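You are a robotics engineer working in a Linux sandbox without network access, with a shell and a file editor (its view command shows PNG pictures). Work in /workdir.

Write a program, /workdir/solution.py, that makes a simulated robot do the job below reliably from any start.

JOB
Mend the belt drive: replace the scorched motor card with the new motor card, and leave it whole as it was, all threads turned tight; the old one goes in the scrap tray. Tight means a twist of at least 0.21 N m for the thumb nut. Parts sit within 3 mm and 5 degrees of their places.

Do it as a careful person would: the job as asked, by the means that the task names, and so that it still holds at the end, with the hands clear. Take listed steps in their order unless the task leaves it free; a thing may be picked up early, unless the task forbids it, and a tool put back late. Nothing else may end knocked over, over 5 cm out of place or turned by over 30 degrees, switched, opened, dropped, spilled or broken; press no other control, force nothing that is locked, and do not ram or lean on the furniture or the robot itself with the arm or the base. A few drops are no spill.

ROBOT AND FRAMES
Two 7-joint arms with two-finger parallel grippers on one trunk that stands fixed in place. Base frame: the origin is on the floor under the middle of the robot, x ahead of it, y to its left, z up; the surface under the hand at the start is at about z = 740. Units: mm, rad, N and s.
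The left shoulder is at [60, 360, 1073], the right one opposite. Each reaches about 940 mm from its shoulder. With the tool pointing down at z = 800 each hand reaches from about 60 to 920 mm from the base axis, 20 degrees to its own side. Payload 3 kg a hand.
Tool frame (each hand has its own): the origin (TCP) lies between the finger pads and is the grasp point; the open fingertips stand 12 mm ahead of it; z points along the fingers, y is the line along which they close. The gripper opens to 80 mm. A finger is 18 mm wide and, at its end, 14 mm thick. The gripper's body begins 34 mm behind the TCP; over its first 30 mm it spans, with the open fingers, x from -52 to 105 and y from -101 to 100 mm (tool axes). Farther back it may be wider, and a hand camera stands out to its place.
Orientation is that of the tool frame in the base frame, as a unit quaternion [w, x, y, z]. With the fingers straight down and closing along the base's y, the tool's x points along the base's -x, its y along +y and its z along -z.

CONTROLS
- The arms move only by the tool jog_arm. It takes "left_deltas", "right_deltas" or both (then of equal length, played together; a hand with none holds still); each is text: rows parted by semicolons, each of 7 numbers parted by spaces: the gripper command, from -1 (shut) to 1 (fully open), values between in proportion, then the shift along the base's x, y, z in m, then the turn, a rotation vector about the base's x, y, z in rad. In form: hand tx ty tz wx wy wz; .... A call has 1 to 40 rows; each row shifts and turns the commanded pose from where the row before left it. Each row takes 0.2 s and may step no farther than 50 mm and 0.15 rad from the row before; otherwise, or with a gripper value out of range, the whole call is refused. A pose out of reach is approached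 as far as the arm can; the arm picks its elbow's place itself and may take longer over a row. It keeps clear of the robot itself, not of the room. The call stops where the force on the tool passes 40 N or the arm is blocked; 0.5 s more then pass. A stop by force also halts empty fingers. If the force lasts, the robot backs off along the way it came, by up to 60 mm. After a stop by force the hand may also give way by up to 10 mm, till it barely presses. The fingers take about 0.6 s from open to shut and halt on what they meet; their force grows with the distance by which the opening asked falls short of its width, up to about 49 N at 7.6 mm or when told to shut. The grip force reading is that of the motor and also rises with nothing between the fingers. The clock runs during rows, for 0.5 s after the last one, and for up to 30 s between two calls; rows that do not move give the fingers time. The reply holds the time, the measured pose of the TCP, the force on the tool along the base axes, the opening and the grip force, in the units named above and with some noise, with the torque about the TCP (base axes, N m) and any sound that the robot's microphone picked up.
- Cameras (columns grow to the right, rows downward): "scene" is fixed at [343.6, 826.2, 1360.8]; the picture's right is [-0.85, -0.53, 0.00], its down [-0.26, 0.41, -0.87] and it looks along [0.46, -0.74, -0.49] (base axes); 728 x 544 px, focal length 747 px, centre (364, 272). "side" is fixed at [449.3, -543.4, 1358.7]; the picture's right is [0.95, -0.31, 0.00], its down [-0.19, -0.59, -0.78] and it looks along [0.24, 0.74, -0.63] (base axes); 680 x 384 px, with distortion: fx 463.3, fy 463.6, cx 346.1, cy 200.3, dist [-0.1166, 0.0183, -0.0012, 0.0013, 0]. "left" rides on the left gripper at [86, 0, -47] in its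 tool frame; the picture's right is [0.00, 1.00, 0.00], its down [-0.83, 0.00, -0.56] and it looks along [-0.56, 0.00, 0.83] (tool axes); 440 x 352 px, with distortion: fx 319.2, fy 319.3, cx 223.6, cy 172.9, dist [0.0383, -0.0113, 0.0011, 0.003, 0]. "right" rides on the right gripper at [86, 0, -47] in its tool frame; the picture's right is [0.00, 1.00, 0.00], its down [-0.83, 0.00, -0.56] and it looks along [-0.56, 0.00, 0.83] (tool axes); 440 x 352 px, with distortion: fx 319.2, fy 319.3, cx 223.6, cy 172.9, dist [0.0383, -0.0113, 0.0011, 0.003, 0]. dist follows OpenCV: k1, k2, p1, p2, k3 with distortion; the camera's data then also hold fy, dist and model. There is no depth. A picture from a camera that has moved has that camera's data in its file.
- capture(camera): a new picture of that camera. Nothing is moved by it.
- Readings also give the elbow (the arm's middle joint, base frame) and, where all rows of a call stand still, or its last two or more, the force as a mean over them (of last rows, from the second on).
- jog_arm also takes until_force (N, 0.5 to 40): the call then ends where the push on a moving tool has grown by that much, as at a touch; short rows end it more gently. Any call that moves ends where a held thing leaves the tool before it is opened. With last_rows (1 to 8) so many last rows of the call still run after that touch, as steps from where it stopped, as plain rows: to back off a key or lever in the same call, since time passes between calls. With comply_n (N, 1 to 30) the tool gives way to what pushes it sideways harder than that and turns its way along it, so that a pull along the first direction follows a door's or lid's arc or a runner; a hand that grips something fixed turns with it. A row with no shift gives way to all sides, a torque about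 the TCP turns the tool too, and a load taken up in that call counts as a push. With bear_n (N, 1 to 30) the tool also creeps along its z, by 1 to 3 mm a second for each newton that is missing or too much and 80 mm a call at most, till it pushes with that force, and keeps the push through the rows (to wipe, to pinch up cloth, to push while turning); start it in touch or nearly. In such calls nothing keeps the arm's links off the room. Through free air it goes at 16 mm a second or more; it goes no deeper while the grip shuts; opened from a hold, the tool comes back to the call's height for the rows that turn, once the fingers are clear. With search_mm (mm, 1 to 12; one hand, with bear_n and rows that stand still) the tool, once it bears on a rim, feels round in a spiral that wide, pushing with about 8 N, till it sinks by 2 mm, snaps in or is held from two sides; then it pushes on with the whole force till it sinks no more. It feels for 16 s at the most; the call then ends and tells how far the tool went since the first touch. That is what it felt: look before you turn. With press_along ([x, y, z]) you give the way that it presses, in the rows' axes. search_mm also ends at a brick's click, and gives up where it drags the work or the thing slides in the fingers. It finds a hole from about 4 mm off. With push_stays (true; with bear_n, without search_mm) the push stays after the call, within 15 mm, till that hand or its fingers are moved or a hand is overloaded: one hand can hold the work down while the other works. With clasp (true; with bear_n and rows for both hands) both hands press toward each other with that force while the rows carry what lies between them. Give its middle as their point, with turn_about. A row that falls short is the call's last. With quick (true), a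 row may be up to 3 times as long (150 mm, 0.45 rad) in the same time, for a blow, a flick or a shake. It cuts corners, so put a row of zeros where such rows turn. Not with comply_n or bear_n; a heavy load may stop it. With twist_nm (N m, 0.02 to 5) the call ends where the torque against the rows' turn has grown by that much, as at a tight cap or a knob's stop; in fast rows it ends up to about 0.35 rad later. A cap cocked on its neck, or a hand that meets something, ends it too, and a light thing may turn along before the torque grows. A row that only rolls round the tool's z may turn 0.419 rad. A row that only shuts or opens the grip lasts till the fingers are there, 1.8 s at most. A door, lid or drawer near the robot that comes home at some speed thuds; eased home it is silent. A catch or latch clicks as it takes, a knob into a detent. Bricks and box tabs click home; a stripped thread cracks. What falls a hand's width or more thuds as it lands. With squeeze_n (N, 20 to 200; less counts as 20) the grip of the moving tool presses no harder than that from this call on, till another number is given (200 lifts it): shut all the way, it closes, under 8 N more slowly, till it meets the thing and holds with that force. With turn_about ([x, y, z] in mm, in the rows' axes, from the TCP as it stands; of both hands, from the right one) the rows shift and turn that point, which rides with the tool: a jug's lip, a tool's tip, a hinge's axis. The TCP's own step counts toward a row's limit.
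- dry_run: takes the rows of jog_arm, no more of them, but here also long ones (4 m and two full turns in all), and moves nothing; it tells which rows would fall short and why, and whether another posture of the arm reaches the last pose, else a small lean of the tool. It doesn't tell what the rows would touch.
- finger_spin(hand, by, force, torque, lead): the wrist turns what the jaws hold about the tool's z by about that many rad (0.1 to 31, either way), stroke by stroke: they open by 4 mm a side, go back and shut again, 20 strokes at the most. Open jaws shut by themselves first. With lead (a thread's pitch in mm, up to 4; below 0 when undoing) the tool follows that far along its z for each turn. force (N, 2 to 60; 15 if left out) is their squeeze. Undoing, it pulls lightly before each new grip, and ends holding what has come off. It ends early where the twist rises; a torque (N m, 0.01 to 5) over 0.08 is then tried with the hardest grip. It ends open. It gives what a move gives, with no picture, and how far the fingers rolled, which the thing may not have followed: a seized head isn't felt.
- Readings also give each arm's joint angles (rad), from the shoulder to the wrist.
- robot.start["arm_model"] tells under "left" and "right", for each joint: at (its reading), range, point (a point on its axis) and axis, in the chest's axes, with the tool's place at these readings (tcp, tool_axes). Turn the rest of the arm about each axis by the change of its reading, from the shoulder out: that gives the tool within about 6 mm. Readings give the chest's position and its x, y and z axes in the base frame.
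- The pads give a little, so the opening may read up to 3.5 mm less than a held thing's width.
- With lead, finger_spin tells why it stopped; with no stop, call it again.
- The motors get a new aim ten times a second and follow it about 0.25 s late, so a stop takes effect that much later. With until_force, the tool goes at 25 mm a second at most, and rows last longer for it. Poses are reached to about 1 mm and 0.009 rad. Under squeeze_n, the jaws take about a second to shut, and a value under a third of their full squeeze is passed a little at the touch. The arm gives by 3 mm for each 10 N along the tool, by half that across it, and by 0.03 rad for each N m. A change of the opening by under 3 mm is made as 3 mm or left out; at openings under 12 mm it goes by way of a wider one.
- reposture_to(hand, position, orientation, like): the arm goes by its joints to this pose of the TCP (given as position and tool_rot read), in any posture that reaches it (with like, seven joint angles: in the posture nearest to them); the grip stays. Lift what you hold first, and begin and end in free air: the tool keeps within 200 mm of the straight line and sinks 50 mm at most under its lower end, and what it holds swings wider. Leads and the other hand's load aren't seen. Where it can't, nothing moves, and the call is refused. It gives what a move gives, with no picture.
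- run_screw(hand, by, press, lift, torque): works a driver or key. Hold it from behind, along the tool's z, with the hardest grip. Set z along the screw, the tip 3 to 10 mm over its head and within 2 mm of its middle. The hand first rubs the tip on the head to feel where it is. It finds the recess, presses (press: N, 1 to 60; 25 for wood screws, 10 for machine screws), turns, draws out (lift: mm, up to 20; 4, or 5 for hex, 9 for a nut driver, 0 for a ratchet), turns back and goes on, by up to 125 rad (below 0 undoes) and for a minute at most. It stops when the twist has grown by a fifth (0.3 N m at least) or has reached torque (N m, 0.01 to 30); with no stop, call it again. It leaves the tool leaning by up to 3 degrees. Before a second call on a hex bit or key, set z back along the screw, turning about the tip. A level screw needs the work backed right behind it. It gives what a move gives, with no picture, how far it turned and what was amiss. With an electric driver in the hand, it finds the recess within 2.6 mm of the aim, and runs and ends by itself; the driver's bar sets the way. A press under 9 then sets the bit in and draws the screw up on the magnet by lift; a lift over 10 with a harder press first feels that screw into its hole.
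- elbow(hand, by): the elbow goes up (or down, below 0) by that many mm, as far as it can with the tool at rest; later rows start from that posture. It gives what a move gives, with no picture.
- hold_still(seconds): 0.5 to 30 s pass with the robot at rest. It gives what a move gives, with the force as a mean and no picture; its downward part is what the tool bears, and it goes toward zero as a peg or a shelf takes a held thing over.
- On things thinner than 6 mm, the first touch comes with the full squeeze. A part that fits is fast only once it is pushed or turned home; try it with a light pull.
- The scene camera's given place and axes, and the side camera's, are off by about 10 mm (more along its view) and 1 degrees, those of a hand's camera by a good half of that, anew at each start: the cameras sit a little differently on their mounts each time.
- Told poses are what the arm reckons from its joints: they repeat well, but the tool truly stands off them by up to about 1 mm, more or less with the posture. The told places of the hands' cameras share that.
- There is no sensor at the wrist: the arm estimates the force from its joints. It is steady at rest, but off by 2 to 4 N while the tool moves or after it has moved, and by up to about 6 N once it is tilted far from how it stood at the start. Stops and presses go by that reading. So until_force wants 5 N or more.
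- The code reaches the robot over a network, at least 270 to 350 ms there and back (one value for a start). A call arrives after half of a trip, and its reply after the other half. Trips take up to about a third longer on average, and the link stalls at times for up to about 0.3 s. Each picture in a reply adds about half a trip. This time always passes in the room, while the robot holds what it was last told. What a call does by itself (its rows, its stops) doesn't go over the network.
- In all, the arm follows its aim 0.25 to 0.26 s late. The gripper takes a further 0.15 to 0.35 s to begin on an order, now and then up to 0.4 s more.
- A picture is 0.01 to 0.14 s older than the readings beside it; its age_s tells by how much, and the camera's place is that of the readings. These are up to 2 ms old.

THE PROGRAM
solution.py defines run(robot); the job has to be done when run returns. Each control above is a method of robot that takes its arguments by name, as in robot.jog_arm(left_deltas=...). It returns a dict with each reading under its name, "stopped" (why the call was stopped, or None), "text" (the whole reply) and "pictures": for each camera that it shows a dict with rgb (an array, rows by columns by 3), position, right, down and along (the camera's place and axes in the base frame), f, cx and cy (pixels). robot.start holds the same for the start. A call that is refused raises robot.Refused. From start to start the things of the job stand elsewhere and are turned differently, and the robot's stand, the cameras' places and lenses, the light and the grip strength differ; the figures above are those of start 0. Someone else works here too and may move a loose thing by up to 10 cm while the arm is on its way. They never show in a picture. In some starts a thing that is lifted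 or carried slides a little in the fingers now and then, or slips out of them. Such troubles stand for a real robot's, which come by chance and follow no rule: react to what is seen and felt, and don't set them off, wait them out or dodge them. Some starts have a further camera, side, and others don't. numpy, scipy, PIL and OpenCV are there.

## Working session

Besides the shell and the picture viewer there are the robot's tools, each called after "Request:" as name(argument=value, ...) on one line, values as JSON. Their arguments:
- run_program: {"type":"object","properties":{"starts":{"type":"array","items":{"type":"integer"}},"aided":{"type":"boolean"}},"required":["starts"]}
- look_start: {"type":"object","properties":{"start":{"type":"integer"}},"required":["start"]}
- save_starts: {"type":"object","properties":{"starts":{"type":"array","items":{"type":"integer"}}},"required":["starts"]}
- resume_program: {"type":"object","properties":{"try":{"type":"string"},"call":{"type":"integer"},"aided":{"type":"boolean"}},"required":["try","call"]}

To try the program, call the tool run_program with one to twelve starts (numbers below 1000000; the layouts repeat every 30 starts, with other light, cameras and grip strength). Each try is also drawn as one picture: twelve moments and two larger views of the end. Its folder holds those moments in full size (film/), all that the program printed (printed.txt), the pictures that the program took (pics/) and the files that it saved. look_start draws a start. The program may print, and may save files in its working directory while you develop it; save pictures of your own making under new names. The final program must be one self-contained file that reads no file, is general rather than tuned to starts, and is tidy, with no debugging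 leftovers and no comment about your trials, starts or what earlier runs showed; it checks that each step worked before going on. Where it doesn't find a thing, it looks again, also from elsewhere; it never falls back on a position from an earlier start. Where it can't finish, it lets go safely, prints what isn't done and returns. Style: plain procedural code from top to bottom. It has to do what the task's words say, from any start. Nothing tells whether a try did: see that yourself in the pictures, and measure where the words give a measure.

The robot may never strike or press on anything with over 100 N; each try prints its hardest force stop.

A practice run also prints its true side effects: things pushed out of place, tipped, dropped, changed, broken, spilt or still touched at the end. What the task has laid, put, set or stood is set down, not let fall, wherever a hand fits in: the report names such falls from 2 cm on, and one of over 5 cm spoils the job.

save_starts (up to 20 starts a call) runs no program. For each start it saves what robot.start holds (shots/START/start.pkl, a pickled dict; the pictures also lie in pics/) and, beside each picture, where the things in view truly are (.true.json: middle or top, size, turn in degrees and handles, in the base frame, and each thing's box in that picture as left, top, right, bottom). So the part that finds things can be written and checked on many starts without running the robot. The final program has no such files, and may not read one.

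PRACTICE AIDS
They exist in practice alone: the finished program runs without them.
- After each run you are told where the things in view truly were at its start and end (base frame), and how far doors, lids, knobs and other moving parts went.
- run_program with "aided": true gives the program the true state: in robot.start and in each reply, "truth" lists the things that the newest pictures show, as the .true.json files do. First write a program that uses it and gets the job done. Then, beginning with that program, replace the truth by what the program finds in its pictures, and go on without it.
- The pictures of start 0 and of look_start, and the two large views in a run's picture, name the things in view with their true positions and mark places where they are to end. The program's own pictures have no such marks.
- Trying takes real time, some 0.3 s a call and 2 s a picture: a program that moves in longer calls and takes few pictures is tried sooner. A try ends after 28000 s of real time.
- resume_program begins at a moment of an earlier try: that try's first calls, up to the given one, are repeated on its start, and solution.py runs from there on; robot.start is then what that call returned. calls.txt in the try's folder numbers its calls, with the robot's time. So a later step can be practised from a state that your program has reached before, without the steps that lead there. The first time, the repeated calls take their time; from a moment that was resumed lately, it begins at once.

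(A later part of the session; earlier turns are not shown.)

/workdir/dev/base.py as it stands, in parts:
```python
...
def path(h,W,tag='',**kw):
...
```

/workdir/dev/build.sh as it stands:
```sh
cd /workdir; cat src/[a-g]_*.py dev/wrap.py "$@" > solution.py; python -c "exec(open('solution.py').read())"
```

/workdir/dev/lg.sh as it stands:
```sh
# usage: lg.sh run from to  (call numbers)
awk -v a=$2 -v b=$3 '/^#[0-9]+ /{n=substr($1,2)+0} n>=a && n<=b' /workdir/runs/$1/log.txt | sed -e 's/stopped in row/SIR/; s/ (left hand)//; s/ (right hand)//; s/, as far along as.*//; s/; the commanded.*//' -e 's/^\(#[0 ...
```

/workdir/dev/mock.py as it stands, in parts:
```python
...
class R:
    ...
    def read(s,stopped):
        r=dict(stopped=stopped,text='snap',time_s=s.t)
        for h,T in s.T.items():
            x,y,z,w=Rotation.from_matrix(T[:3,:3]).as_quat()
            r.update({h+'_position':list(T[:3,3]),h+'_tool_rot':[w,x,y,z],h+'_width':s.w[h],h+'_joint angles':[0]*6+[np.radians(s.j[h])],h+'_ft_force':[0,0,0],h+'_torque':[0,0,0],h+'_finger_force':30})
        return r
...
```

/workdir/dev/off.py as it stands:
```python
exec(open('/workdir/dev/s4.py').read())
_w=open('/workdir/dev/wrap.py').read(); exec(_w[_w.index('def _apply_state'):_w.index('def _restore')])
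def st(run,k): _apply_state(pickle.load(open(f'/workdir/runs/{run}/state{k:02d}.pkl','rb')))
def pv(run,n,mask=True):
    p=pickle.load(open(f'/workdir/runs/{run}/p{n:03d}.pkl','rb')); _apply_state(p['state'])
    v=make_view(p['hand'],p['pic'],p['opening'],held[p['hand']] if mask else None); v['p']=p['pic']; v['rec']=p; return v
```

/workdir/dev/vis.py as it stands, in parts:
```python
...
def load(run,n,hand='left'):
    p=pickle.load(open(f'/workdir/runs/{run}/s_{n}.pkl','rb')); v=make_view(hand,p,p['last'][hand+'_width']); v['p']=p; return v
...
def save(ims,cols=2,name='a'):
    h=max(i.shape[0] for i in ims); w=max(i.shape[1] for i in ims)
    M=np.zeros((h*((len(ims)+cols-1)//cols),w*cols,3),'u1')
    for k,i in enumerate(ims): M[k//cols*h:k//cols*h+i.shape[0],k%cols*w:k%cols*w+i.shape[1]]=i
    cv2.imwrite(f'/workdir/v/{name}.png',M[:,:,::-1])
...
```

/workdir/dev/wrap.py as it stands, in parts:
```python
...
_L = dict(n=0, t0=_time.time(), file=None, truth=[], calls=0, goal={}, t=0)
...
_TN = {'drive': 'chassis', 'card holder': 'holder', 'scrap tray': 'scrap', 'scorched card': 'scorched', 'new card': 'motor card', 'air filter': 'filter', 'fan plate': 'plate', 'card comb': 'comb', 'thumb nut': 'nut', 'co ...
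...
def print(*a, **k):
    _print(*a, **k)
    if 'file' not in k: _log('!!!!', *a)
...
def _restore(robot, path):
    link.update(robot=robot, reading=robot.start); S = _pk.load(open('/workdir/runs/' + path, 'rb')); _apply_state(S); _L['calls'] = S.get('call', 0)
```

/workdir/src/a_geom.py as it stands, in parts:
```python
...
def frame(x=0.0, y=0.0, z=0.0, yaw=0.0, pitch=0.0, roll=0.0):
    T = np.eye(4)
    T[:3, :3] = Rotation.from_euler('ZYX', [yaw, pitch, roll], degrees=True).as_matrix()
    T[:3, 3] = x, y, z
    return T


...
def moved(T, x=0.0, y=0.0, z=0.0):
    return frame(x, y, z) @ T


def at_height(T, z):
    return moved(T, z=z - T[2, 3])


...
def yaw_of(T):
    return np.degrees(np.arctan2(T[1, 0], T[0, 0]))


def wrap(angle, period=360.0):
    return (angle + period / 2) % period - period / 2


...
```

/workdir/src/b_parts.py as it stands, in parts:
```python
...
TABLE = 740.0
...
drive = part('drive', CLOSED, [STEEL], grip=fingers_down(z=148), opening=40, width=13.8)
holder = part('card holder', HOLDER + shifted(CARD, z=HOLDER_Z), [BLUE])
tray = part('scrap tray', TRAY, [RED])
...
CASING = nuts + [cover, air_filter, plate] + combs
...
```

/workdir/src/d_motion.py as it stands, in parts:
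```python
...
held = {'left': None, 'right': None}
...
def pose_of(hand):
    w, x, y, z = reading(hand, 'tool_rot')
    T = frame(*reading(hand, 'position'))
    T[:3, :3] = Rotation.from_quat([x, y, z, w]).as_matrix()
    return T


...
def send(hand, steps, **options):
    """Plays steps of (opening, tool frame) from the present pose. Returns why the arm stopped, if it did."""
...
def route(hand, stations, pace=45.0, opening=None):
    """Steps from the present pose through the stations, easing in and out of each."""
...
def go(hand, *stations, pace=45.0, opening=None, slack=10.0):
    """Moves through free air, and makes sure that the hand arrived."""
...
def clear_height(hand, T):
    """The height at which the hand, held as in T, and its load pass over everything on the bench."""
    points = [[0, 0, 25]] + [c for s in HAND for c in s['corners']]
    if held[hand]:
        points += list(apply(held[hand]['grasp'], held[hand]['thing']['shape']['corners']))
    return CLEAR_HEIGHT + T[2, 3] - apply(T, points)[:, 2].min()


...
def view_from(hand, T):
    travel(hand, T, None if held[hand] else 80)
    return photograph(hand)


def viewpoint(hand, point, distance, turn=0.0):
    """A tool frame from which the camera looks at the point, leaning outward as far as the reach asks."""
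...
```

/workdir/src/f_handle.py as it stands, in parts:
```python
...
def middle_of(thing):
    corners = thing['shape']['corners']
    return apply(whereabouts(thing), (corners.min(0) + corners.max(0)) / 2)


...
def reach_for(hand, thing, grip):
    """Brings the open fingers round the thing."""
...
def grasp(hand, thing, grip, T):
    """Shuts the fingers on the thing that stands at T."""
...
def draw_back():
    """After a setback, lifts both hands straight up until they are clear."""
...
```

View /workdir/runs/017_start41/film.png

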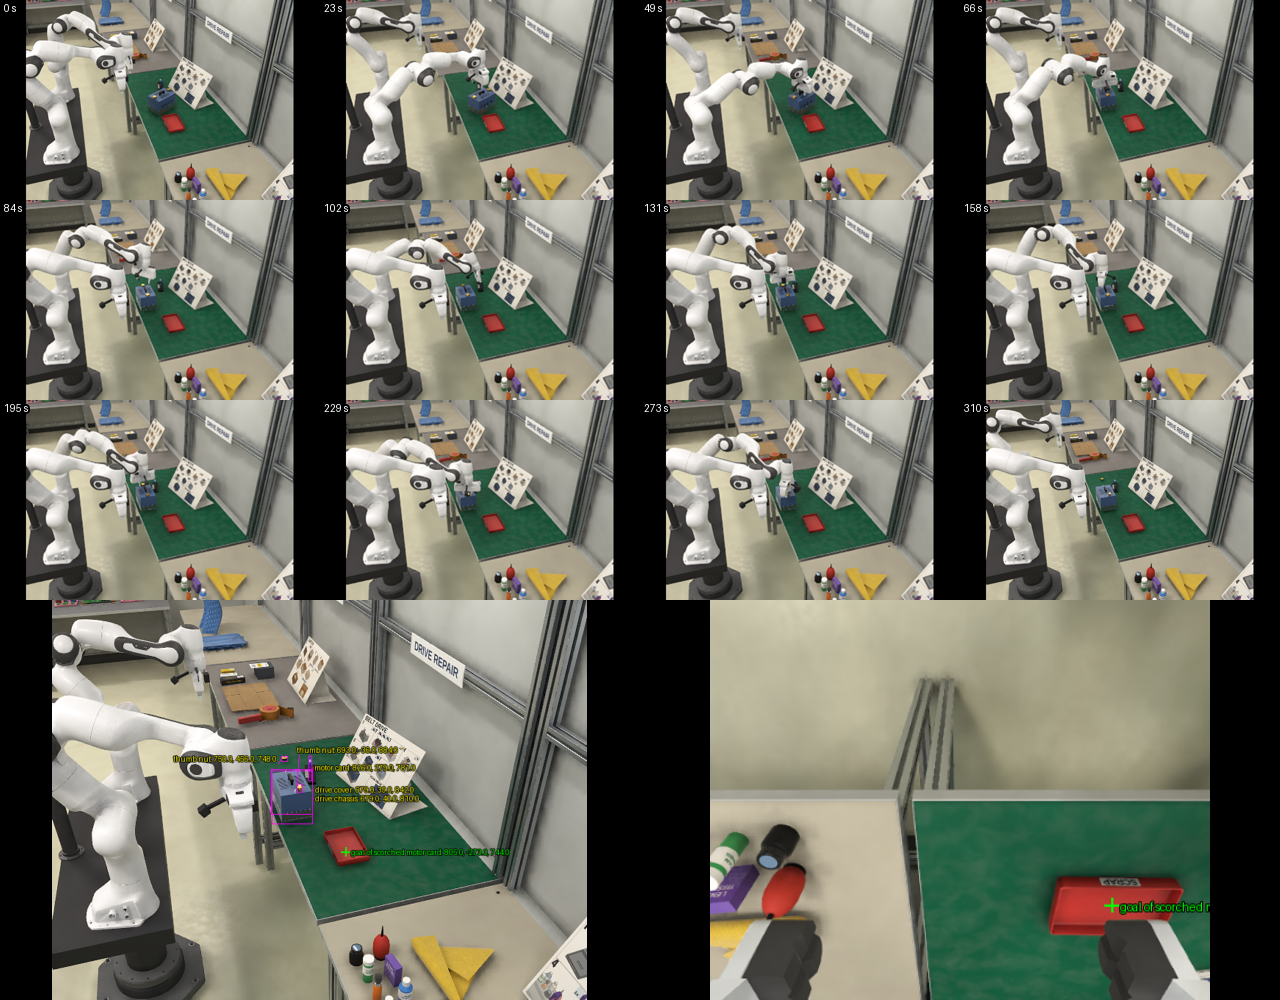

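```bash
cd /workdir && cp -r src dev/src_bak3 && cat > dev/e9.py <<'E'

def _true_of(thing, near):
    c = [t for t in _L['truth'] if _TN[thing['name']] in t['name'] and 'centre' in t]
    return min(c, key=lambda t: np.linalg.norm(np.array(t['centre'][:2]) - near[:2])) if c else None

def _run(robot):
    _restore(robot, '017_start0/state11.pkl')
    for thing in nuts + combs + [air_filter, plate]:
        hand, grip, spot = thing['parking']
        for k, height in enumerate((905, 905, 905)):
            if thing in () : pass
            try:
                T = reach_for(hand, thing, grip); grasp(hand, thing, grip, T)
                A = at_height(pose_of(hand), clear_height(hand, pose_of(hand)))
                A = moved(A, *(spot - T)[:2, 3])
                sgn = 1 if k % 2 else -1
                go(hand, at_height(pose_of(hand), A[2, 3]), moved(A, y=-75 * sgn), pace=35)
                steps = route(hand, [moved(A, y=100 * sgn)], 35)
                steps = [(o if i < 1 else thing['opening'] + 4, S) for i, (o, S) in enumerate(steps)]
                held[hand] = None
                send(hand, steps, squeeze_n=200)
                thing['pose'] = spot
                view_from(hand, viewpoint(hand, middle_of(thing), 300))
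                t = _true_of(thing, spot[:3, 3])
                print('DROP', thing['name'], spot[:2, 3], t)
                if t is None or t['tilt'] > 30: break
                thing['pose'] = frame(*t['centre'][:2], TABLE, yaw_of(spot) + wrap(t['yaw'] - yaw_of(spot), thing['period']))
            except Setback as e:
                print('setback', e); held[hand] = None; draw_back(); break
            if thing is air_filter or thing is plate: break
E
sed -i '/if thing in () : pass/d' dev/e9.py; sh dev/build.sh dev/e9.py
```

```text
(no output)
```

Request:
resume_program(try="017_start0", call=188, aided=true)

```text
start 0: the program ran to its end; ended at 802 s after 122 calls; force stops 0; side effects: dr nut was dropped, not set down; dr fan was dropped, not set down; picture: runs/018_start0/film.png
truly, at the start (base frame, mm): drive chassis middle [739.0, 178.0, 810.0], turned -71.0 degrees; drive cover middle [739.0, 178.0, 842.0], turned -71.0 degrees; motor card middle [836.0, 451.0, 781.0], turned -102.0 degrees; thumb nut middle [714.0, 251.0, 878.0], turned -71.0 degrees; thumb nut middle [764.0, 106.0, 878.0], turned -71.0 degrees; scrap top [757.0, -99.0, 744.0], turned -90.0 degrees; scrap tray middle [757.0, -99.0, 752.0], turned -90.0 degrees
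truly, at the end (base frame, mm): drive chassis middle [632.0, 102.0, 810.0], turned -90.0 degrees; card comb middle [608.0, -197.0, 749.0], turned -88.0 degrees; card comb middle [583.0, -302.0, 749.0], turned 0.0 degrees; fan plate middle [619.0, 555.0, 750.0], turned -90.0 degrees; air filter middle [763.0, 589.0, 747.0], turned -46.0 degrees; drive cover middle [632.0, 324.0, 794.0], turned -90.0 degrees; speed card middle [662.0, 102.0, 791.0], turned -90.0 degrees; motor card middle [808.0, 450.0, 781.0], turned -102.0 degrees; brake card middle [602.0, 102.0, 791.0], turned -90.0 degrees; thumb nut middle [645.0, -99.0, 748.0], turned 37.0 degrees; thumb nut middle [778.0, 128.0, 748.0], turned -135.0 degrees; scorched motor card middle [632.0, 101.0, 791.0], turned -90.0 degrees; scrap top [757.0, -99.0, 744.0], turned -90.0 degrees; card holder middle [808.0, 450.0, 752.0], turned -102.0 degrees; loupe middle [610.0, -680.0, 767.0], turned -90.0 degrees; swab tube middle [618.0, -750.0, 782.0], turned -90.0 degrees
setback the fingers missed the thumb nut
DROP thumb nut [776. 108.] {'name': 'thumb nut', 'centre': [775.0, 73.0, 748.0], 'size': [28.0, 28.0, 17.0], 'yaw': -137.0, 'tilt': 0, 'foot_top_z': [740.0, 757.0]}
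DROP thumb nut [776. 108.] {'name': 'thumb nut', 'centre': [775.0, 96.0, 748.0], 'size': [28.0, 28.0, 17.0], 'yaw': -137.0, 'tilt': 0, 'foot_top_z': [740.0, 757.0]}
DROP thumb nut [776. 108.] {'name': 'thumb nut', 'centre': [778.0, 128.0, 748.0], 'size': [28.0, 28.0, 17.0], 'yaw': -135.0, 'tilt': 0, 'foot_top_z': [740.0, 757.0]}
DROP card comb [ 608. -204.] {'name': 'card comb', 'centre': [610.0, -188.0, 749.0], 'size': [14.0, 84.0, 19.0], 'yaw': -87.0, 'tilt': 0, 'foot_top_z': [740.0, 759.0]}
DROP card comb [ 608. -204.] {'name': 'card comb', 'centre': [608.0, -204.0, 749.0], 'size': [14.0, 84.0, 19.0], 'yaw': -87.0, 'tilt': 0, 'foot_top_z': [740.0, 759.0]}
DROP card comb [ 608. -204.] {'name': 'card comb', 'centre': [608.0, -197.0, 749.0], 'size': [14.0, 84.0, 19.0], 'yaw': -88.0, 'tilt': 0, 'foot_top_z': [740.0, 759.0]}
DROP card comb [ 584. -312.] {'name': 'card comb', 'centre': [584.0, -302.0, 749.0], 'size': [14.0, 84.0, 19.0], 'yaw': 1.0, 'tilt': 0, 'foot_top_z': [740.0, 759.0]}
DROP card comb [ 584. -312.] {'name': 'card comb', 'centre': [582.0, -341.0, 749.0], 'size': [14.0, 84.0, 19.0], 'yaw': 1.0, 'tilt': 0, 'foot_top_z': [740.0, 759.0]}
DROP card comb [ 584. -312.] {'name': 'card comb', 'centre': [583.0, -302.0, 749.0], 'size': [14.0, 84.0, 19.0], 'yaw': 0.0, 'tilt': 0, 'foot_top_z': [740.0, 759.0]}
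DROP air filter [764. 588.] {'name': 'air filter', 'centre': [763.0, 589.0, 747.0], 'size': [58.0, 58.0, 14.0], 'yaw': -46.0, 'tilt': 0, 'foot_top_z': [740.0, 754.0]}
DROP fan plate [620. 540.] {'name': 'fan plate', 'centre': [619.0, 555.0, 750.0], 'size': [170.0, 100.0, 21.0], 'yaw': -90.0, 'tilt': 0, 'foot_top_z': [740.0, 761.0]}
sim 801 real 1123 calls 310 pics 23
```

```bash
cd /workdir && cat > dev/mv.py <<'E'
exec(open('/workdir/dev/off.py').read())
import os
for run in sorted(glob.glob('/workdir/runs/'+sys.argv[1]+'_start*')):
    L=open(run+'/log.txt').read()
    print(os.path.basename(run), [l[5:70] for l in L.split('\n') if l.startswith('!!!!')][:6])
E
python dev/mv.py 017; sh dev/lg.sh 017_start35 239 256 170 | grep -v 'TRUE drive'; sh dev/lg.sh 018_start0 188 200 170
```

```text
017_start0 ['Trying again: the fingers caught on the nut.', 'Trying again: the fingers caught on the nut.', 'Trying again: the fingers caught on the nut.', 'Trying again: the fingers caught on the nut.', 'Giving up: the fingers caught on the nut. Not done: refit the thu']
017_start32 ['Trying again: the air filter slid in the fingers.', 'Trying again: the fingers caught on the nut.', 'Trying again: the fingers lost the nut.', 'Trying again: the fingers lost the nut.', 'Trying again: the fingers lost the nut.', 'Giving up: the fingers lost the nut. Not done: refit the thumb nu']
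017_start34 ['Trying again: the new card does not go home.', 'Trying again: the new card does not go home.', 'Trying again: the new card does not go home.', 'Trying again: the new card does not go home.', 'Trying again: the fingers missed the card comb.', 'Trying again: the left arm fell short.']
017_start35 ['Trying again: the fingers missed the card comb.', 'Trying again: the left arm was stopped on its way.', 'Trying again: the left arm was stopped on its way.', 'Trying again: the left arm fell short.', 'Giving up: the left arm fell short. Not done: refit the card comb']
017_start37 ['Trying again: the fingers missed the fan plate.', 'Trying again: the fingers caught on the nut.', 'Trying again: the fingers lost the nut.', 'Trying again: the fingers caught on the nut.', 'Trying again: the fingers caught on the nut.', 'Giving up: the fingers lost the nut. Not done: refit the thumb nu']
017_start41 ['Trying again: the thumb nut slipped out of the fingers.', 'Trying again: the left arm was stopped on its way.', 'Trying again: the left arm was stopped on its way.', 'Trying again: the left arm was stopped on its way.', 'Giving up: the left arm was stopped on its way. Not done: take of']
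017_start52 ['Trying again: the card holder is not back in its place.', 'Trying again: the card holder is not back in its place.']
017_start59 ['Trying again: the fingers did not get round the scorched card.', 'Trying again: the fingers did not get round the scorched card.', 'Trying again: the fingers did not get round the scorched card.', 'Trying again: the fingers did not get round the scorched card.', 'Giving up: the fingers did not get round the scorched card. Not d']
#239 PIC 44 left inspect<check_seated<fit_new_card
   recognise drive True (624.8 39.0 740.0|-88.4 0.0 0.0) edge 0.69 like 0.56 share 1.00
   seated new card True [ 1.51  0.11 -1.84 -0.   -0.47 -0.01] 0.74
     TRUE motor card [625.0, 39.0, 791.0] -90.0 0 [755.0, 827.0]
     TRUE scorched motor card [755.0, -172.0, 747.0] -109.0 86 [740.0, 755.0]
==== STEP 13 refit card comb t=608 call=239
#240 l go [606.8, -3.9, 928.0] y-179 l22 e -0.1 -0.4 -0.2|0.1 -0.3 -0.1 F 1 2 1 Tz -0.08 w 80.0 0.0 j-115 
#241 PIC 45 left inspect<fetch<refit
   recognise drive True (624.3 39.0 740.0|-88.5 0.0 0.0) edge 0.66 like 0.48 share 0.86
#242 l go [739.7, 198.2, 872.9] y90 l22 e -0.2 -0.3 19.9|0.3 -0.1 0.0 F 0 -1 -0 Tz -0.11 w 80.0 0.1 j74 
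#243 l go [740.3, 198.4, 852.7] y90 l22 e 0.4 -0.1 -0.3|0.3 0.0 -0.0 F 1 -0 -0 Tz -0.06 w 80.0 0.0 j73 
#244 PIC 46 left inspect<reach_for<pick
   recognise card comb True (740.1 179.3 740.0|-179.7 0.0 0.0) edge 1.00 like 1.00 share 1.00
     TRUE card comb [740.0, 181.0, 749.0] 179.0 0 [740.0, 759.0]
#245 l go [739.3, 198.4, 823.0] y90 l22 e -0.7 0.1 0.0|-0.2 0.1 -0.0 F 1 -1 0 Tz -0.11 w 21.8 0.0 j71 
#246 l go [740.3, 198.0, 784.6] y90 l22 e 0.3 -0.3 -0.4|-0.2 0.2 -0.1 F 1 -2 2 Tz -0.06 w 21.8 0.1 j70 
#247 l feel [740.3, 197.5, 763.1] y90 l22 e 0.0 -0.5 0.1|0.0 -0.1 0.1 F -0 -1 -0 Tz 0.05 w 21.8 0.0 j69 
#248 l set_jaws [740.3, 197.4, 763.2] y90 l22 e 0.0 -0.1 0.1|0.1 0.1 -0.0 F -0 -1 -0 Tz 0.07 w 0.0 37.4 j69 
#249 l set_jaws [740.3, 197.4, 763.2] y90 l22 e 0.0 0.0 0.0|0.0 0.0 0.0 F 0 -1 -0 Tz 0.05 w 22.1 0.0 j69 
!!!! Trying again: the fingers missed the card comb.
#250 l feel<draw_back [740.1, 198.1, 928.7] y90 l22 e -0.2 0.7 0.5|0.0 -0.0 -0.0 F -0 -1 -0 Tz -0.18 w 22.1 0.0 j78 
#251 l go [606.7, -3.7, 928.1] y-179 l22 e 0.3 -0.2 -0.1|0.6 -0.0 -0.3 F 2 2 1 Tz -0.1 w 80.0 0.1 j-116 
#252 PIC 47 left inspect<fetch<refit
   recognise drive True (624.7 39.0 740.0|-88.4 0.0 0.0) edge 0.66 like 0.48 share 0.87
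#253 l go [740.1, 198.4, 871.0] y91 l22 e 0.1 0.1 18.0|0.3 0.3 0.5 F 0 -2 1 Tz -0.05 w 80.0 0.0 j75 
#254 l go [740.0, 198.7, 852.7] y91 l22 e -0.0 0.4 -0.3|0.3 0.3 0.4 F 1 -1 1 Tz -0.13 w 80.0 0.1 j74 
#255 PIC 48 left inspect<reach_for<pick
   recognise card comb False (740.1 179.3 740.0|-179.7 0.0 0.0) edge 0.14 like -0.19 share 1.00
     TRUE card comb [757.0, 94.0, 749.0] -180.0 0 [740.0, 759.0]
#256 l go [678.9, 195.8, 998.4] y-15 l10 e -0.0 0.2 0.1|-0.1 0.1 0.1 F 1 0 -1 Tz -0.16 w 80.0 0.3 j-2 
#189 r go [399.9, -520.0, 1100.3] y0 l0 e -0.1 0.0 0.3|0.0 0.0 0.1 F -0 0 -0 Tz 0.01 w 22.1 0.1 j-9 
#190 l go [584.9, -108.9, 843.4] y-0 l0 e -0.0 -0.1 -0.6|0.2 -0.0 0.1 F -2 0 -4 Tz 0.02 w 79.9 0.2 j55 
#191 PIC 1 left inspect<reach_for
   recognise thumb nut True (583.5 -108.8 740.0|0.9 0.0 0.0) edge 0.79 like 0.73 share 1.00
     TRUE thumb nut [583.0, -108.0, 748.0] 44.0 0 [740.0, 757.0]
     TRUE thumb nut [778.0, 108.0, 748.0] -136.0 0 [740.0, 757.0]
#192 l go<reach_for [583.3, -108.9, 815.7] y1 l0 e -0.2 -0.1 1.7|-0.1 -0.1 -0.1 F -2 1 -2 Tz -0.13 w 42.1 0.0 j56 
#193 l go [583.8, -108.5, 774.7] y1 l0 e 0.3 0.3 -1.3|0.0 0.0 -0.1 F -0 0 -3 Tz 0.04 w 42.1 0.1 j57 
#194 l feel [583.5, -108.2, 754.1] y1 l0 e -0.3 0.3 0.1|0.0 0.0 0.0 F -3 1 -3 Tz 0.21 w 42.1 0.1 j57 
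#195 l set_jaws<grasp [583.5, -108.2, 754.1] y1 l0 e 0.0 0.0 0.0|0.0 0.0 0.0 F -3 1 -3 Tz 0.21 w 0.0 37.3 j57 
#196 l set_jaws<grasp [583.5, -108.2, 754.1] y1 l0 e 0.0 0.0 0.0|0.0 0.0 0.0 F -3 1 -3 Tz 0.21 w 42.1 0.1 j57 
!!!! setback the fingers missed the thumb nut
#197 l feel<draw_back [583.4, -108.5, 930.1] y1 l0 e -0.1 -0.3 0.1|0.0 0.0 0.0 F -2 1 -3 Tz -0.12 w 42.1 0.2 j54 
#198 l go [775.8, 108.3, 844.2] y-180 l0 e 0.3 -0.4 0.2|-0.0 -0.1 0.2 F -1 -0 -3 Tz 0.11 w 79.9 0.0 j-141 
#199 PIC 2 left inspect<reach_for
   recognise thumb nut True (778.1 108.7 740.0|176.5 0.0 0.0) edge 0.72 like 0.71 share 1.00
     TRUE thumb nut [645.0, -99.0, 748.0] 37.0 0 [740.0, 757.0]
     TRUE thumb nut [778.0, 108.0, 748.0] -136.0 0 [740.0, 757.0]
#200 l go<reach_for [778.0, 109.6, 813.1] y-183 l0 e -0.1 0.9 -0.9|0.0 0.0 0.1 F -1 1 -4 Tz -0.12 w 42.1 0.1 j-145 
```

```bash
cd /workdir && sh dev/lg.sh 017_start34 253 272 170 | grep -E 'recog|TRUE card|seek|!!!!|PIC'; echo; grep -n -E 'STEP 15|!!!!' runs/017_start37/log.txt | head; N=$(grep 'STEP 15' runs/017_start37/log.txt | sed 's/.*call=//'); sh dev/lg.sh 017_start37 $N $((N+22)) 170 | grep -E 'recog|TRUE|seek|!!!!|PIC'; python - <<'E'
exec(open('/workdir/dev/off.py').read())
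for r in ('017_start0','017_start34','017_start35','017_start37','017_start52','017_start59'):
    st(r,11); print(r,'drive',drive['pose'][:2,3].round(),'holder',holder['pose'][:2,3].round(),'tray',tray['pose'][:2,3].round(),[(t['name'][-5:],t['parking'][0][0],*t['pose'][:2,3].round().astype(int).tolist(),int(yaw_of(t['pose']))) for t in CASING])
E
```

```text
#253 PIC 43 left inspect<check_seated<fit_new_card
   recognise drive True (626.9 39.9 740.0|-90.0 0.0 0.0) edge 0.70 like 0.57 share 0.97
#255 PIC 44 left inspect<fetch<refit
   recognise drive True (626.7 39.7 740.0|-90.0 0.0 0.0) edge 0.69 like 0.46 share 0.80
#258 PIC 45 left inspect<reach_for<pick
   recognise card comb True (812.2 239.9 740.0|-179.9 0.0 0.0) edge 0.93 like 1.00 share 1.00
     TRUE card comb [812.0, 241.0, 749.0] 180.0 0 [740.0, 759.0]
#265 PIC 46 left measure_grasp<pick<fetch
     TRUE card comb [812.0, 240.0, 914.0] -180.0 0 [904.0, 924.0]
#267 PIC 47 left measure_grasp<lower<put
     TRUE card comb [680.0, -180.0, 749.0] -91.0 0 [740.0, 759.0]
     TRUE card comb [626.0, -1.0, 915.0] -90.0 1 [905.0, 925.0]

410:==== STEP 15 refit fan plate t=670 call=272
427:!!!! Trying again: the fingers missed the fan plate.
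604:!!!! Trying again: the fingers caught on the nut.
627:!!!! Trying again: the fingers lost the nut.
652:!!!! Trying again: the fingers caught on the nut.
670:!!!! Trying again: the fingers caught on the nut.
685:!!!! Giving up: the fingers lost the nut. Not done: refit the thumb nut; refit the thumb nut; put the card holder back; put the drive back.
#272 PIC 53 left inspect<check_seated<refit
   recognise drive True (633.8 19.8 740.0|-89.9 0.0 0.0) edge 0.69 like 0.57 share 0.84
     TRUE drive chassis [634.0, 19.0, 810.0] -90.0 0 [740.0, 881.0]
     TRUE card comb [634.0, 61.0, 814.0] -90.0 0 [804.0, 823.0]
     TRUE card comb [634.0, -23.0, 814.0] -90.0 0 [804.0, 823.0]
#274 PIC 54 left inspect<fetch<refit
   recognise drive True (633.7 19.7 740.0|-90.0 0.0 0.0) edge 0.76 like 0.63 share 0.83
     TRUE drive chassis [634.0, 19.0, 810.0] -90.0 0 [740.0, 881.0]
#276 PIC 55 left inspect<reach_for<pick
   recognise fan plate True (620.7 455.4 740.0|-90.2 0.0 0.0) edge 0.89 like 0.97 share 0.88
     TRUE fan plate [621.0, 456.0, 750.0] -91.0 0 [740.0, 761.0]
!!!! Trying again: the fingers missed the fan plate.
#287 PIC 56 left inspect<fetch<refit
   recognise drive True (633.4 19.7 740.0|-90.0 0.0 0.0) edge 0.78 like 0.63 share 0.83
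     TRUE drive chassis [634.0, 19.0, 810.0] -90.0 0 [740.0, 881.0]
#289 PIC 57 left inspect<reach_for<pick
   recognise fan plate False (620.7 455.4 740.0|-90.2 0.0 0.0) edge 0.04 like -0.09 share 0.79
     TRUE fan plate [676.0, 527.0, 750.0] -93.0 0 [740.0, 761.0]
#291 PIC 58 left find<inspect<reach_for
   seek fan plate True (675.2 527.1 740.0|-92.4 0.0 0.0)
#293 PIC 59 left inspect<reach_for<pick
   recognise fan plate True (675.8 526.6 740.0|-92.4 0.0 0.0) edge 0.97 like 0.96 share 0.88
     TRUE fan plate [676.0, 527.0, 750.0] -93.0 0 [740.0, 761.0]
017_start0 drive [633. 102.] holder [808. 450.] tray [759. -99.] [('b nut', 'l', 585, -109, 0), ('b nut', 'l', 775, 109, 179), ('cover', 'l', 632, 324, -90), ('ilter', 'l', 764, 588, -44), ('plate', 'l', 619, 540, -90), (' comb', 'l', 608, -204, -90), (' comb', 'r', 584, -311, 0)]
017_start34 drive [627.  40.] holder [747. 505.] tray [ 856. -123.] [('b nut', 'l', 583, -181, 0), ('b nut', 'l', 584, 636, 0), ('cover', 'l', 632, 265, -89), ('ilter', 'l', 812, 347, -90), ('plate', 'l', 620, 479, -90), (' comb', 'l', 680, -181, -89), (' comb', 'l', 812, 240, -179)]
017_start35 drive [625.  39.] holder [754. 369.] tray [ 734. -180.] [('b nut', 'l', 585, -180, 0), ('b nut', 'l', 583, 407, 0), ('cover', 'r', 632, -396, -89), ('ilter', 'l', 787, 491, -135), ('plate', 'l', 620, 252, -90), (' comb', 'l', 621, 516, 44), (' comb', 'l', 740, 179, -179)]
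017_start37 drive [633.  19.] holder [803. 211.] tray [ 791. -169.] [('b nut', 'l', 584, -192, 0), ('b nut', 'l', 740, 408, -90), ('cover', 'l', 632, 240, -90), ('ilter', 'r', 596, -324, 0), ('plate', 'l', 621, 456, -90), (' comb', 'l', 728, 504, 0), (' comb', 'l', 848, 372, -44)]
017_start52 drive [680. 179.] holder [804. 460.] tray [811.  23.] [('b nut', 'l', 632, -36, 0), ('b nut', 'l', 632, -132, 0), ('cover', 'l', 680, 636, -89), ('ilter', 'l', 812, 240, 179), ('plate', 'l', 669, 384, -89), (' comb', 'l', 716, -108, -89), (' comb', 'r', 644, -228, 0)]
017_start59 drive [671.  19.] holder [838. 251.] tray [ 798. -230.] [('b nut', 'l', 788, 408, -90), ('b nut', 'l', 788, 479, -90), ('cover', 'l', 680, 240, -89), ('ilter', 'r', 645, -468, 0), ('plate', 'l', 668, 456, -90), (' comb', 'r', 644, -168, 0), (' comb', 'r', 644, -336, 0)]
```

```bash
cd /workdir && grep -E 'PIC' runs/018_start0/log.txt | cut -c1-60 | head -24 | tr '\n' ';'; python - <<'E'
exec(open('/workdir/dev/off.py').read())
ims=[]
for run,n in (('018_start0',1),('018_start0',8),('018_start0',9),('017_start0',17),('017_start0',29),('017_start0',30)):
    p=pickle.load(open(f'/workdir/runs/{run}/p{n:03d}.pkl','rb')); ims.append(p['pic']['rgb'])
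save(ims,3)
E
```

```text
#191 PIC 1 left inspect<reach_for;#199 PIC 2 left inspect<reach_for;#207 PIC 3 left ;#209 PIC 4 left inspect<reach_for;#217 PIC 5 left ;#219 PIC 6 left inspect<reach_for;#227 PIC 7 left ;#229 PIC 8 left inspect<reach_for;#238 PIC 9 left ;#240 PIC 10 left inspect<reach_for;#248 PIC 11 left ;#250 PIC 12 left inspect<reach_for;#258 PIC 13 left ;#261 PIC 14 right inspect<reach_for;#269 PIC 15 right ;#271 PIC 16 right inspect<reach_for;#279 PIC 17 right ;#281 PIC 18 right inspect<reach_for;#289 PIC 19 right ;#292 PIC 20 left inspect<reach_for;#300 PIC 21 left ;#302 PIC 22 left inspect<reach_for;#310 PIC 23 left ;
```

View /workdir/v/a.png

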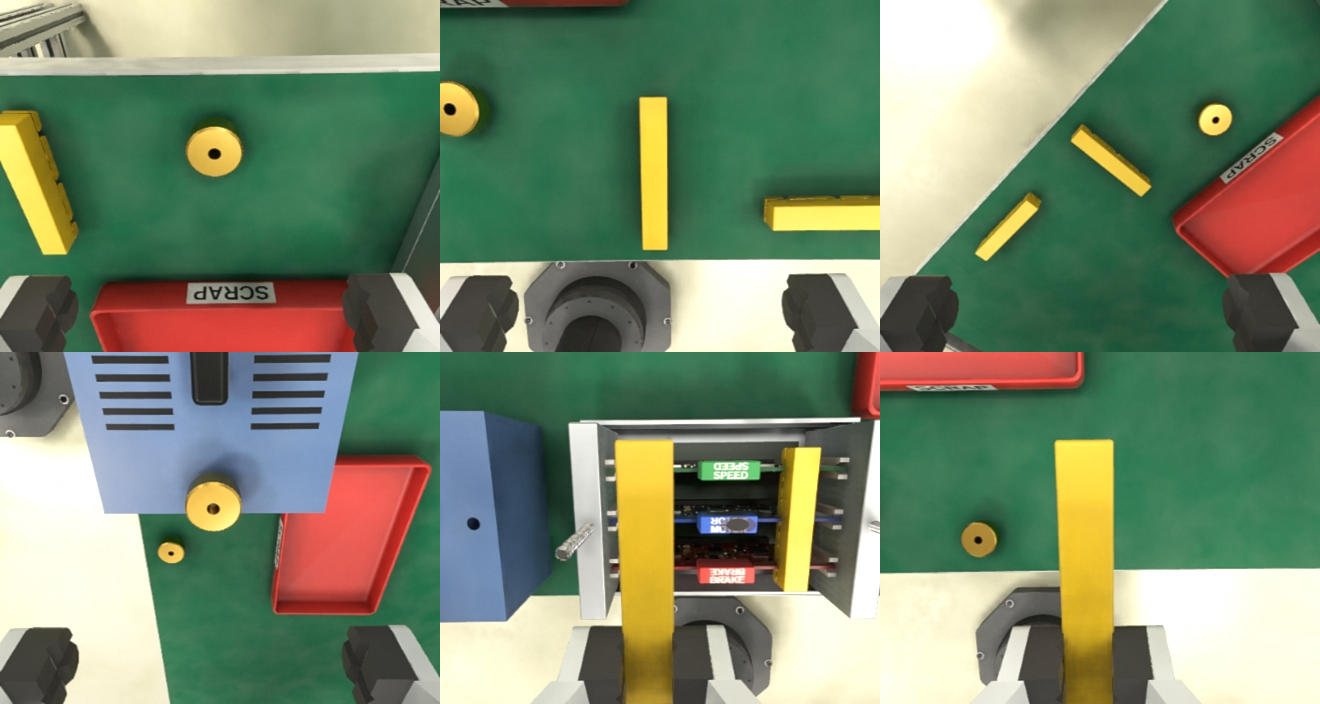

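```bash
cd /workdir && for r in 017_start0 017_start52; do grep -E 'stroke|wind_back' runs/$r/log.txt | awk '{n=substr($1,2)+0} n>330' | grep -E 'tighten' | sed -e 's/<[a-z_<]*//' -e 's/ e [^F]*F/ F/' -e 's/ j-\?[0-9]* -\?[0-9]* -\?[0-9]* / j/' -e 's/stopped in row/SIR/' | cut -d' ' -f1,3- | cut -c1-150 | awk 'NR>10 && NR<=24'; echo; done; sh dev/lg.sh 017_start52 541 575 175 | grep -v -E 'PIC'
```

```text
#369 l wind_back [633.1, 25.7, 884.1] y58 l1 F -2 -0 -4 Tz 0.12 w 41.9 0.1 j81 
#370 l stroke [631.7, 25.9, 883.3] y-240 l1 F -8 2 -2 Tz -0.02 w 27.0 18.2 j-194 
#371 l wind_back [633.4, 25.8, 883.2] y58 l1 F -1 1 -3 Tz -0.04 w 41.9 0.0 j81 
#372 l stroke [632.1, 25.1, 883.1] y-240 l1 F -3 -1 -3 Tz 0.25 w 27.3 20.0 j-193 
#373 l wind_back [633.4, 26.7, 882.5] y58 l1 F -1 1 -3 Tz -0.01 w 42.1 0.0 j80 
#374 l stroke [632.1, 23.6, 882.8] y-241 l1 F -4 -2 -0 Tz -0.08 w 27.3 18.4 j-194 
#375 l wind_back [633.7, 25.7, 882.7] y57 l1 F -2 0 -0 Tz -0.07 w 42.1 0.8 j80 
#376 l stroke [633.6, 26.7, 882.6] y55 l1 F -1 -2 -2 Tz -0.06 w 26.7 49.3 j78 ['SIR 4 (left hand): the torque grew by the amount asked; the commanded 
#377 l stroke [634.0, 26.7, 882.5] y50 l1 F -4 -1 -2 Tz 0.46 w 26.7 49.0 j73 
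#413 l wind_back [631.0, 177.7, 888.7] y75 l2 F -1 1 -3 Tz 0.02 w 41.6 0.0 j86 
#414 l stroke [631.0, 178.0, 888.2] y-224 l2 F -1 0 -2 Tz -0.05 w 27.5 18.6 j-192 
#415 l wind_back [631.0, 177.9, 888.0] y73 l2 F -0 0 -2 Tz -0.08 w 42.4 0.1 j83 
#416 l stroke [630.9, 178.2, 887.5] y-225 l1 F 0 -1 -5 Tz 0.08 w 27.5 19.1 j-194 
#417 l wind_back [630.8, 178.7, 887.3] y73 l1 F 0 1 -4 Tz 0.03 w 41.6 0.0 j83 

#454 l wind_back [680.2, 103.6, 884.6] y72 l1 F -1 1 -1 Tz 0.11 w 41.9 0.0 j81 
#455 l stroke [678.5, 103.9, 883.8] y-227 l1 F -2 0 -3 Tz -0.08 w 26.9 20.8 j-194 
#456 l wind_back [680.1, 103.7, 883.8] y71 l1 F 1 0 2 Tz -0.05 w 41.9 0.1 j79 
#457 l stroke [679.1, 102.9, 882.9] y-227 l1 F -0 -1 1 Tz 0.07 w 27.6 19.9 j-195 
#458 l wind_back [680.3, 104.0, 882.2] y72 l1 F -2 2 1 Tz 0.08 w 41.8 0.6 j80 
#459 l stroke [678.6, 101.2, 882.5] y-227 l1 F -4 -4 3 Tz 0.1 w 27.4 18.5 j-193 
#460 l wind_back [680.1, 105.4, 882.3] y71 l1 F 2 5 2 Tz -0.13 w 42.2 0.0 j80 
#461 l stroke [678.4, 104.1, 882.6] y71 l1 F 1 1 0 Tz 0.0 w 27.1 41.7 j80 ['SIR 3 (left hand): the torque grew by the amount asked; the commanded pose
#462 l stroke [679.2, 104.9, 882.6] y65 l1 F 1 2 -1 Tz 0.4 w 27.4 42.4 j75 
#518 l wind_back [680.7, 257.8, 888.6] y89 l1 F 1 4 1 Tz 0.01 w 41.8 0.1 j83 
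#519 l stroke [679.4, 256.6, 887.6] y-210 l0 F -4 1 -0 Tz -0.11 w 27.2 19.9 j-193 
#520 l wind_back [680.0, 258.3, 887.8] y89 l0 F -1 2 0 Tz -0.17 w 42.2 0.1 j82 
#521 l stroke [680.0, 256.4, 887.2] y-210 l0 F 0 -2 1 Tz -0.07 w 26.9 18.4 j-194 
#522 l wind_back [680.2, 257.2, 886.3] y88 l1 F 1 0 -0 Tz -0.02 w 41.9 0.1 j81 

   recognise drive True (678.6 180.8 740.0|-90.7 0.0 0.0) edge 0.87 like 0.74 share 1.00
     TRUE drive chassis [679.0, 180.0, 810.0] -91.0 0 [740.0, 881.0]
   seated thumb nut True [ 0.58  0.56 -1.05 -0.08 -0.04  0.04] 0.84
     TRUE thumb nut [680.0, 257.0, 878.0] -87.0 0 [870.0, 887.0]
     TRUE thumb nut [677.0, 103.0, 878.0] -87.0 0 [870.0, 887.0]
==== STEP 20 return_holder  t=1280 call=541
#542 l go [771.0, 455.2, 936.7] y8 l10 e 0.9 0.0 -0.2|0.1 -0.2 -0.0 F 1 2 -2 Tz -0.02 w 79.7 0.0 j-9 
   recognise card holder True (804.7 459.0 740.0|-64.8 0.0 0.0) edge 0.90 like 0.87 share 1.00
     TRUE card holder [805.0, 459.0, 752.0] -65.0 0 [740.0, 764.0]
#544 l go [755.7, 436.2, 782.0] y-155 l32 e -0.2 0.1 -0.4|0.4 -0.0 -0.1 F -1 3 -0 Tz -0.26 w 79.7 0.0 j-127 
#545 l feel<return_holder [755.5, 436.2, 757.7] y-155 l32 e -0.2 0.0 0.3|0.0 -0.0 -0.0 F -0 2 0 Tz -0.13 w 79.7 0.1 j-126 
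#546 l return_holder [785.1, 442.0, 758.8] y-155 l32 e -123.2 -24.2 1.1|0.7 0.2 0.3 F -5 0 3 Tz 0.08 w 79.7 0.1 j-127 ['SIR 9: FORCE
#547 l go<return_holder [770.0, 438.4, 787.3] y-155 l32 e 0.1 -0.6 -1.5|-0.5 -0.4 -0.1 F -2 2 -2 Tz -0.13 w 79.7 0.0 j-127 
#548 l go [785.5, 454.3, 936.7] y7 l10 e 0.2 0.6 -0.2|0.3 -0.2 -0.0 F -2 0 1 Tz -0.02 w 79.7 0.0 j-7 
   recognise card holder True (816.6 466.1 740.0|-60.8 0.0 0.0) edge 0.90 like 0.88 share 1.00
     TRUE card holder [816.0, 465.0, 752.0] -61.0 0 [740.0, 764.0]
#550 l go [769.7, 439.3, 783.3] y-151 l32 e 0.2 -0.4 0.9|0.2 0.2 0.1 F -2 2 0 Tz -0.08 w 79.7 0.0 j-120 
#551 l feel<return_holder [769.5, 439.5, 756.5] y-151 l32 e -0.2 0.2 -0.9|0.0 -0.0 -0.0 F -1 1 -0 Tz 0.05 w 79.7 0.0 j-119 
#552 l return_holder [803.6, 444.8, 758.5] y-152 l32 e -104.7 -21.4 2.0|-0.2 0.1 3.2 F -2 2 -0 Tz -0.01 w 79.7 0.2 j-123 ['SIR 9: the force on the tool passed its limit at 40 
#553 l go<return_holder [789.6, 442.8, 788.0] y-152 l32 e -0.1 0.6 -0.5|0.1 -0.1 -0.1 F 1 2 -0 Tz -0.02 w 79.7 0.1 j-122 
#554 l go [787.2, 456.3, 933.7] y8 l5 e 0.5 -0.4 0.5|0.1 0.1 0.2 F -1 2 0 Tz -0.05 w 79.7 0.1 j-7 
   recognise card holder True (830.8 473.1 740.0|-62.2 0.0 0.0) edge 0.90 like 0.85 share 1.00
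     TRUE card holder [830.0, 473.0, 752.0] -62.0 0 [740.0, 764.0]
#556 l go [783.0, 448.9, 782.5] y-152 l32 e 0.0 0.9 0.1|0.2 0.0 0.0 F 0 2 -1 Tz -0.02 w 79.7 0.2 j-121 
#557 l feel<return_holder [783.2, 448.5, 757.4] y-152 l32 e 0.2 -0.4 -0.0|0.0 -0.0 -0.0 F -2 2 0 Tz -0.08 w 79.7 0.1 j-119 
#558 l return_holder [811.8, 452.2, 759.9] y-153 l32 e -96.5 -14.0 2.5|0.2 0.1 2.2 F -2 3 1 Tz -0.17 w 79.6 0.1 j-125 ['SIR 8: the force on the tool passed its limit at 40 N (
#559 l go<return_holder [799.2, 450.1, 789.0] y-153 l32 e -0.1 -0.3 -0.9|0.1 -0.1 -0.1 F 1 2 -0 Tz -0.1 w 79.7 0.1 j-125 
#560 l go [795.4, 462.8, 932.7] y8 l5 e -0.0 -0.1 -0.5|0.4 -0.0 0.1 F 1 1 -0 Tz -0.17 w 79.7 0.2 j-6 
   recognise card holder True (838.7 476.6 740.0|-62.7 0.0 0.0) edge 0.90 like 0.85 share 1.00
     TRUE card holder [838.0, 476.0, 752.0] -62.0 0 [740.0, 764.0]
!!!! Trying again: the card holder is not back in its place.
#562 l go [788.4, 468.1, 934.7] y8 l5 e -0.4 -1.1 1.5|-0.4 0.0 -0.3 F 1 2 -2 Tz -0.16 w 79.7 0.0 j-8 
   recognise card holder True (838.4 476.5 740.0|-62.7 0.0 0.0) edge 0.90 like 0.85 share 1.00
     TRUE card holder [838.0, 476.0, 752.0] -62.0 0 [740.0, 764.0]
#564 l go [791.4, 453.0, 781.7] y-152 l32 e 0.9 1.3 -0.7|-0.3 -0.4 0.1 F -0 2 1 Tz 0.03 w 79.7 0.2 j-123 
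#565 l feel<return_holder [790.9, 453.3, 757.6] y-152 l32 e -0.5 0.3 0.2|-0.0 -0.0 0.0 F 0 2 1 Tz 0.1 w 79.7 0.1 j-121 
#566 l return_holder [810.6, 454.5, 758.8] y-153 l32 e -97.7 -11.7 1.2|-0.1 -0.2 2.1 F -0 3 1 Tz -0.1 w 79.7 0.0 j-124 ['SIR 6: the force on the tool passed its limit at 40 N 
#567 l go<return_holder [799.0, 453.0, 789.0] y-153 l32 e 0.2 -0.1 0.2|0.0 0.0 -0.0 F 0 2 0 Tz -0.05 w 79.7 0.1 j-123 
#568 l go [794.3, 465.3, 933.2] y8 l5 e -0.1 0.5 0.0|0.1 -0.1 -0.1 F -1 1 0 Tz 0.05 w 79.7 0.1 j-6 
   recognise card holder True (840.3 477.6 740.0|-63.1 0.0 0.0) edge 0.90 like 0.84 share 1.00
     TRUE card holder [840.0, 477.0, 752.0] -63.0 0 [740.0, 764.0]
#570 l go [791.8, 453.7, 782.9] y-153 l32 e -0.3 0.5 0.5|-0.0 -0.1 0.1 F -2 2 0 Tz 0.08 w 79.7 0.1 j-122 
#571 l feel<return_holder [791.9, 453.0, 756.5] y-153 l32 e 0.1 -0.7 -0.9|-0.0 0.1 0.0 F -0 2 -1 Tz 0.02 w 79.7 0.1 j-121 
#572 l return_holder [867.4, 461.6, 759.1] y-154 l32 e -40.9 -4.6 2.6|1.0 0.4 1.5 F -1 2 -2 Tz -0.11 w 79.7 0.0 j-131 ['SIR 18: FORCE
#573 l go<return_holder [856.2, 460.6, 789.9] y-154 l32 e 0.4 0.3 0.8|-0.1 -0.0 -0.0 F 1 2 -0 Tz 0.02 w 79.7 0.0 j-130 
#574 l go [835.4, 469.1, 927.7] y8 l0 e -0.5 -0.4 -0.4|-0.1 -0.1 -0.0 F 2 -0 0 Tz 0.04 w 79.7 0.1 j-4 
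   recognise card holder True (895.4 501.7 740.0|-52.6 0.0 0.0) edge 0.80 like 0.84 share 1.00
     TRUE card holder [895.0, 501.0, 752.0] -52.0 0 [740.0, 764.0]
```

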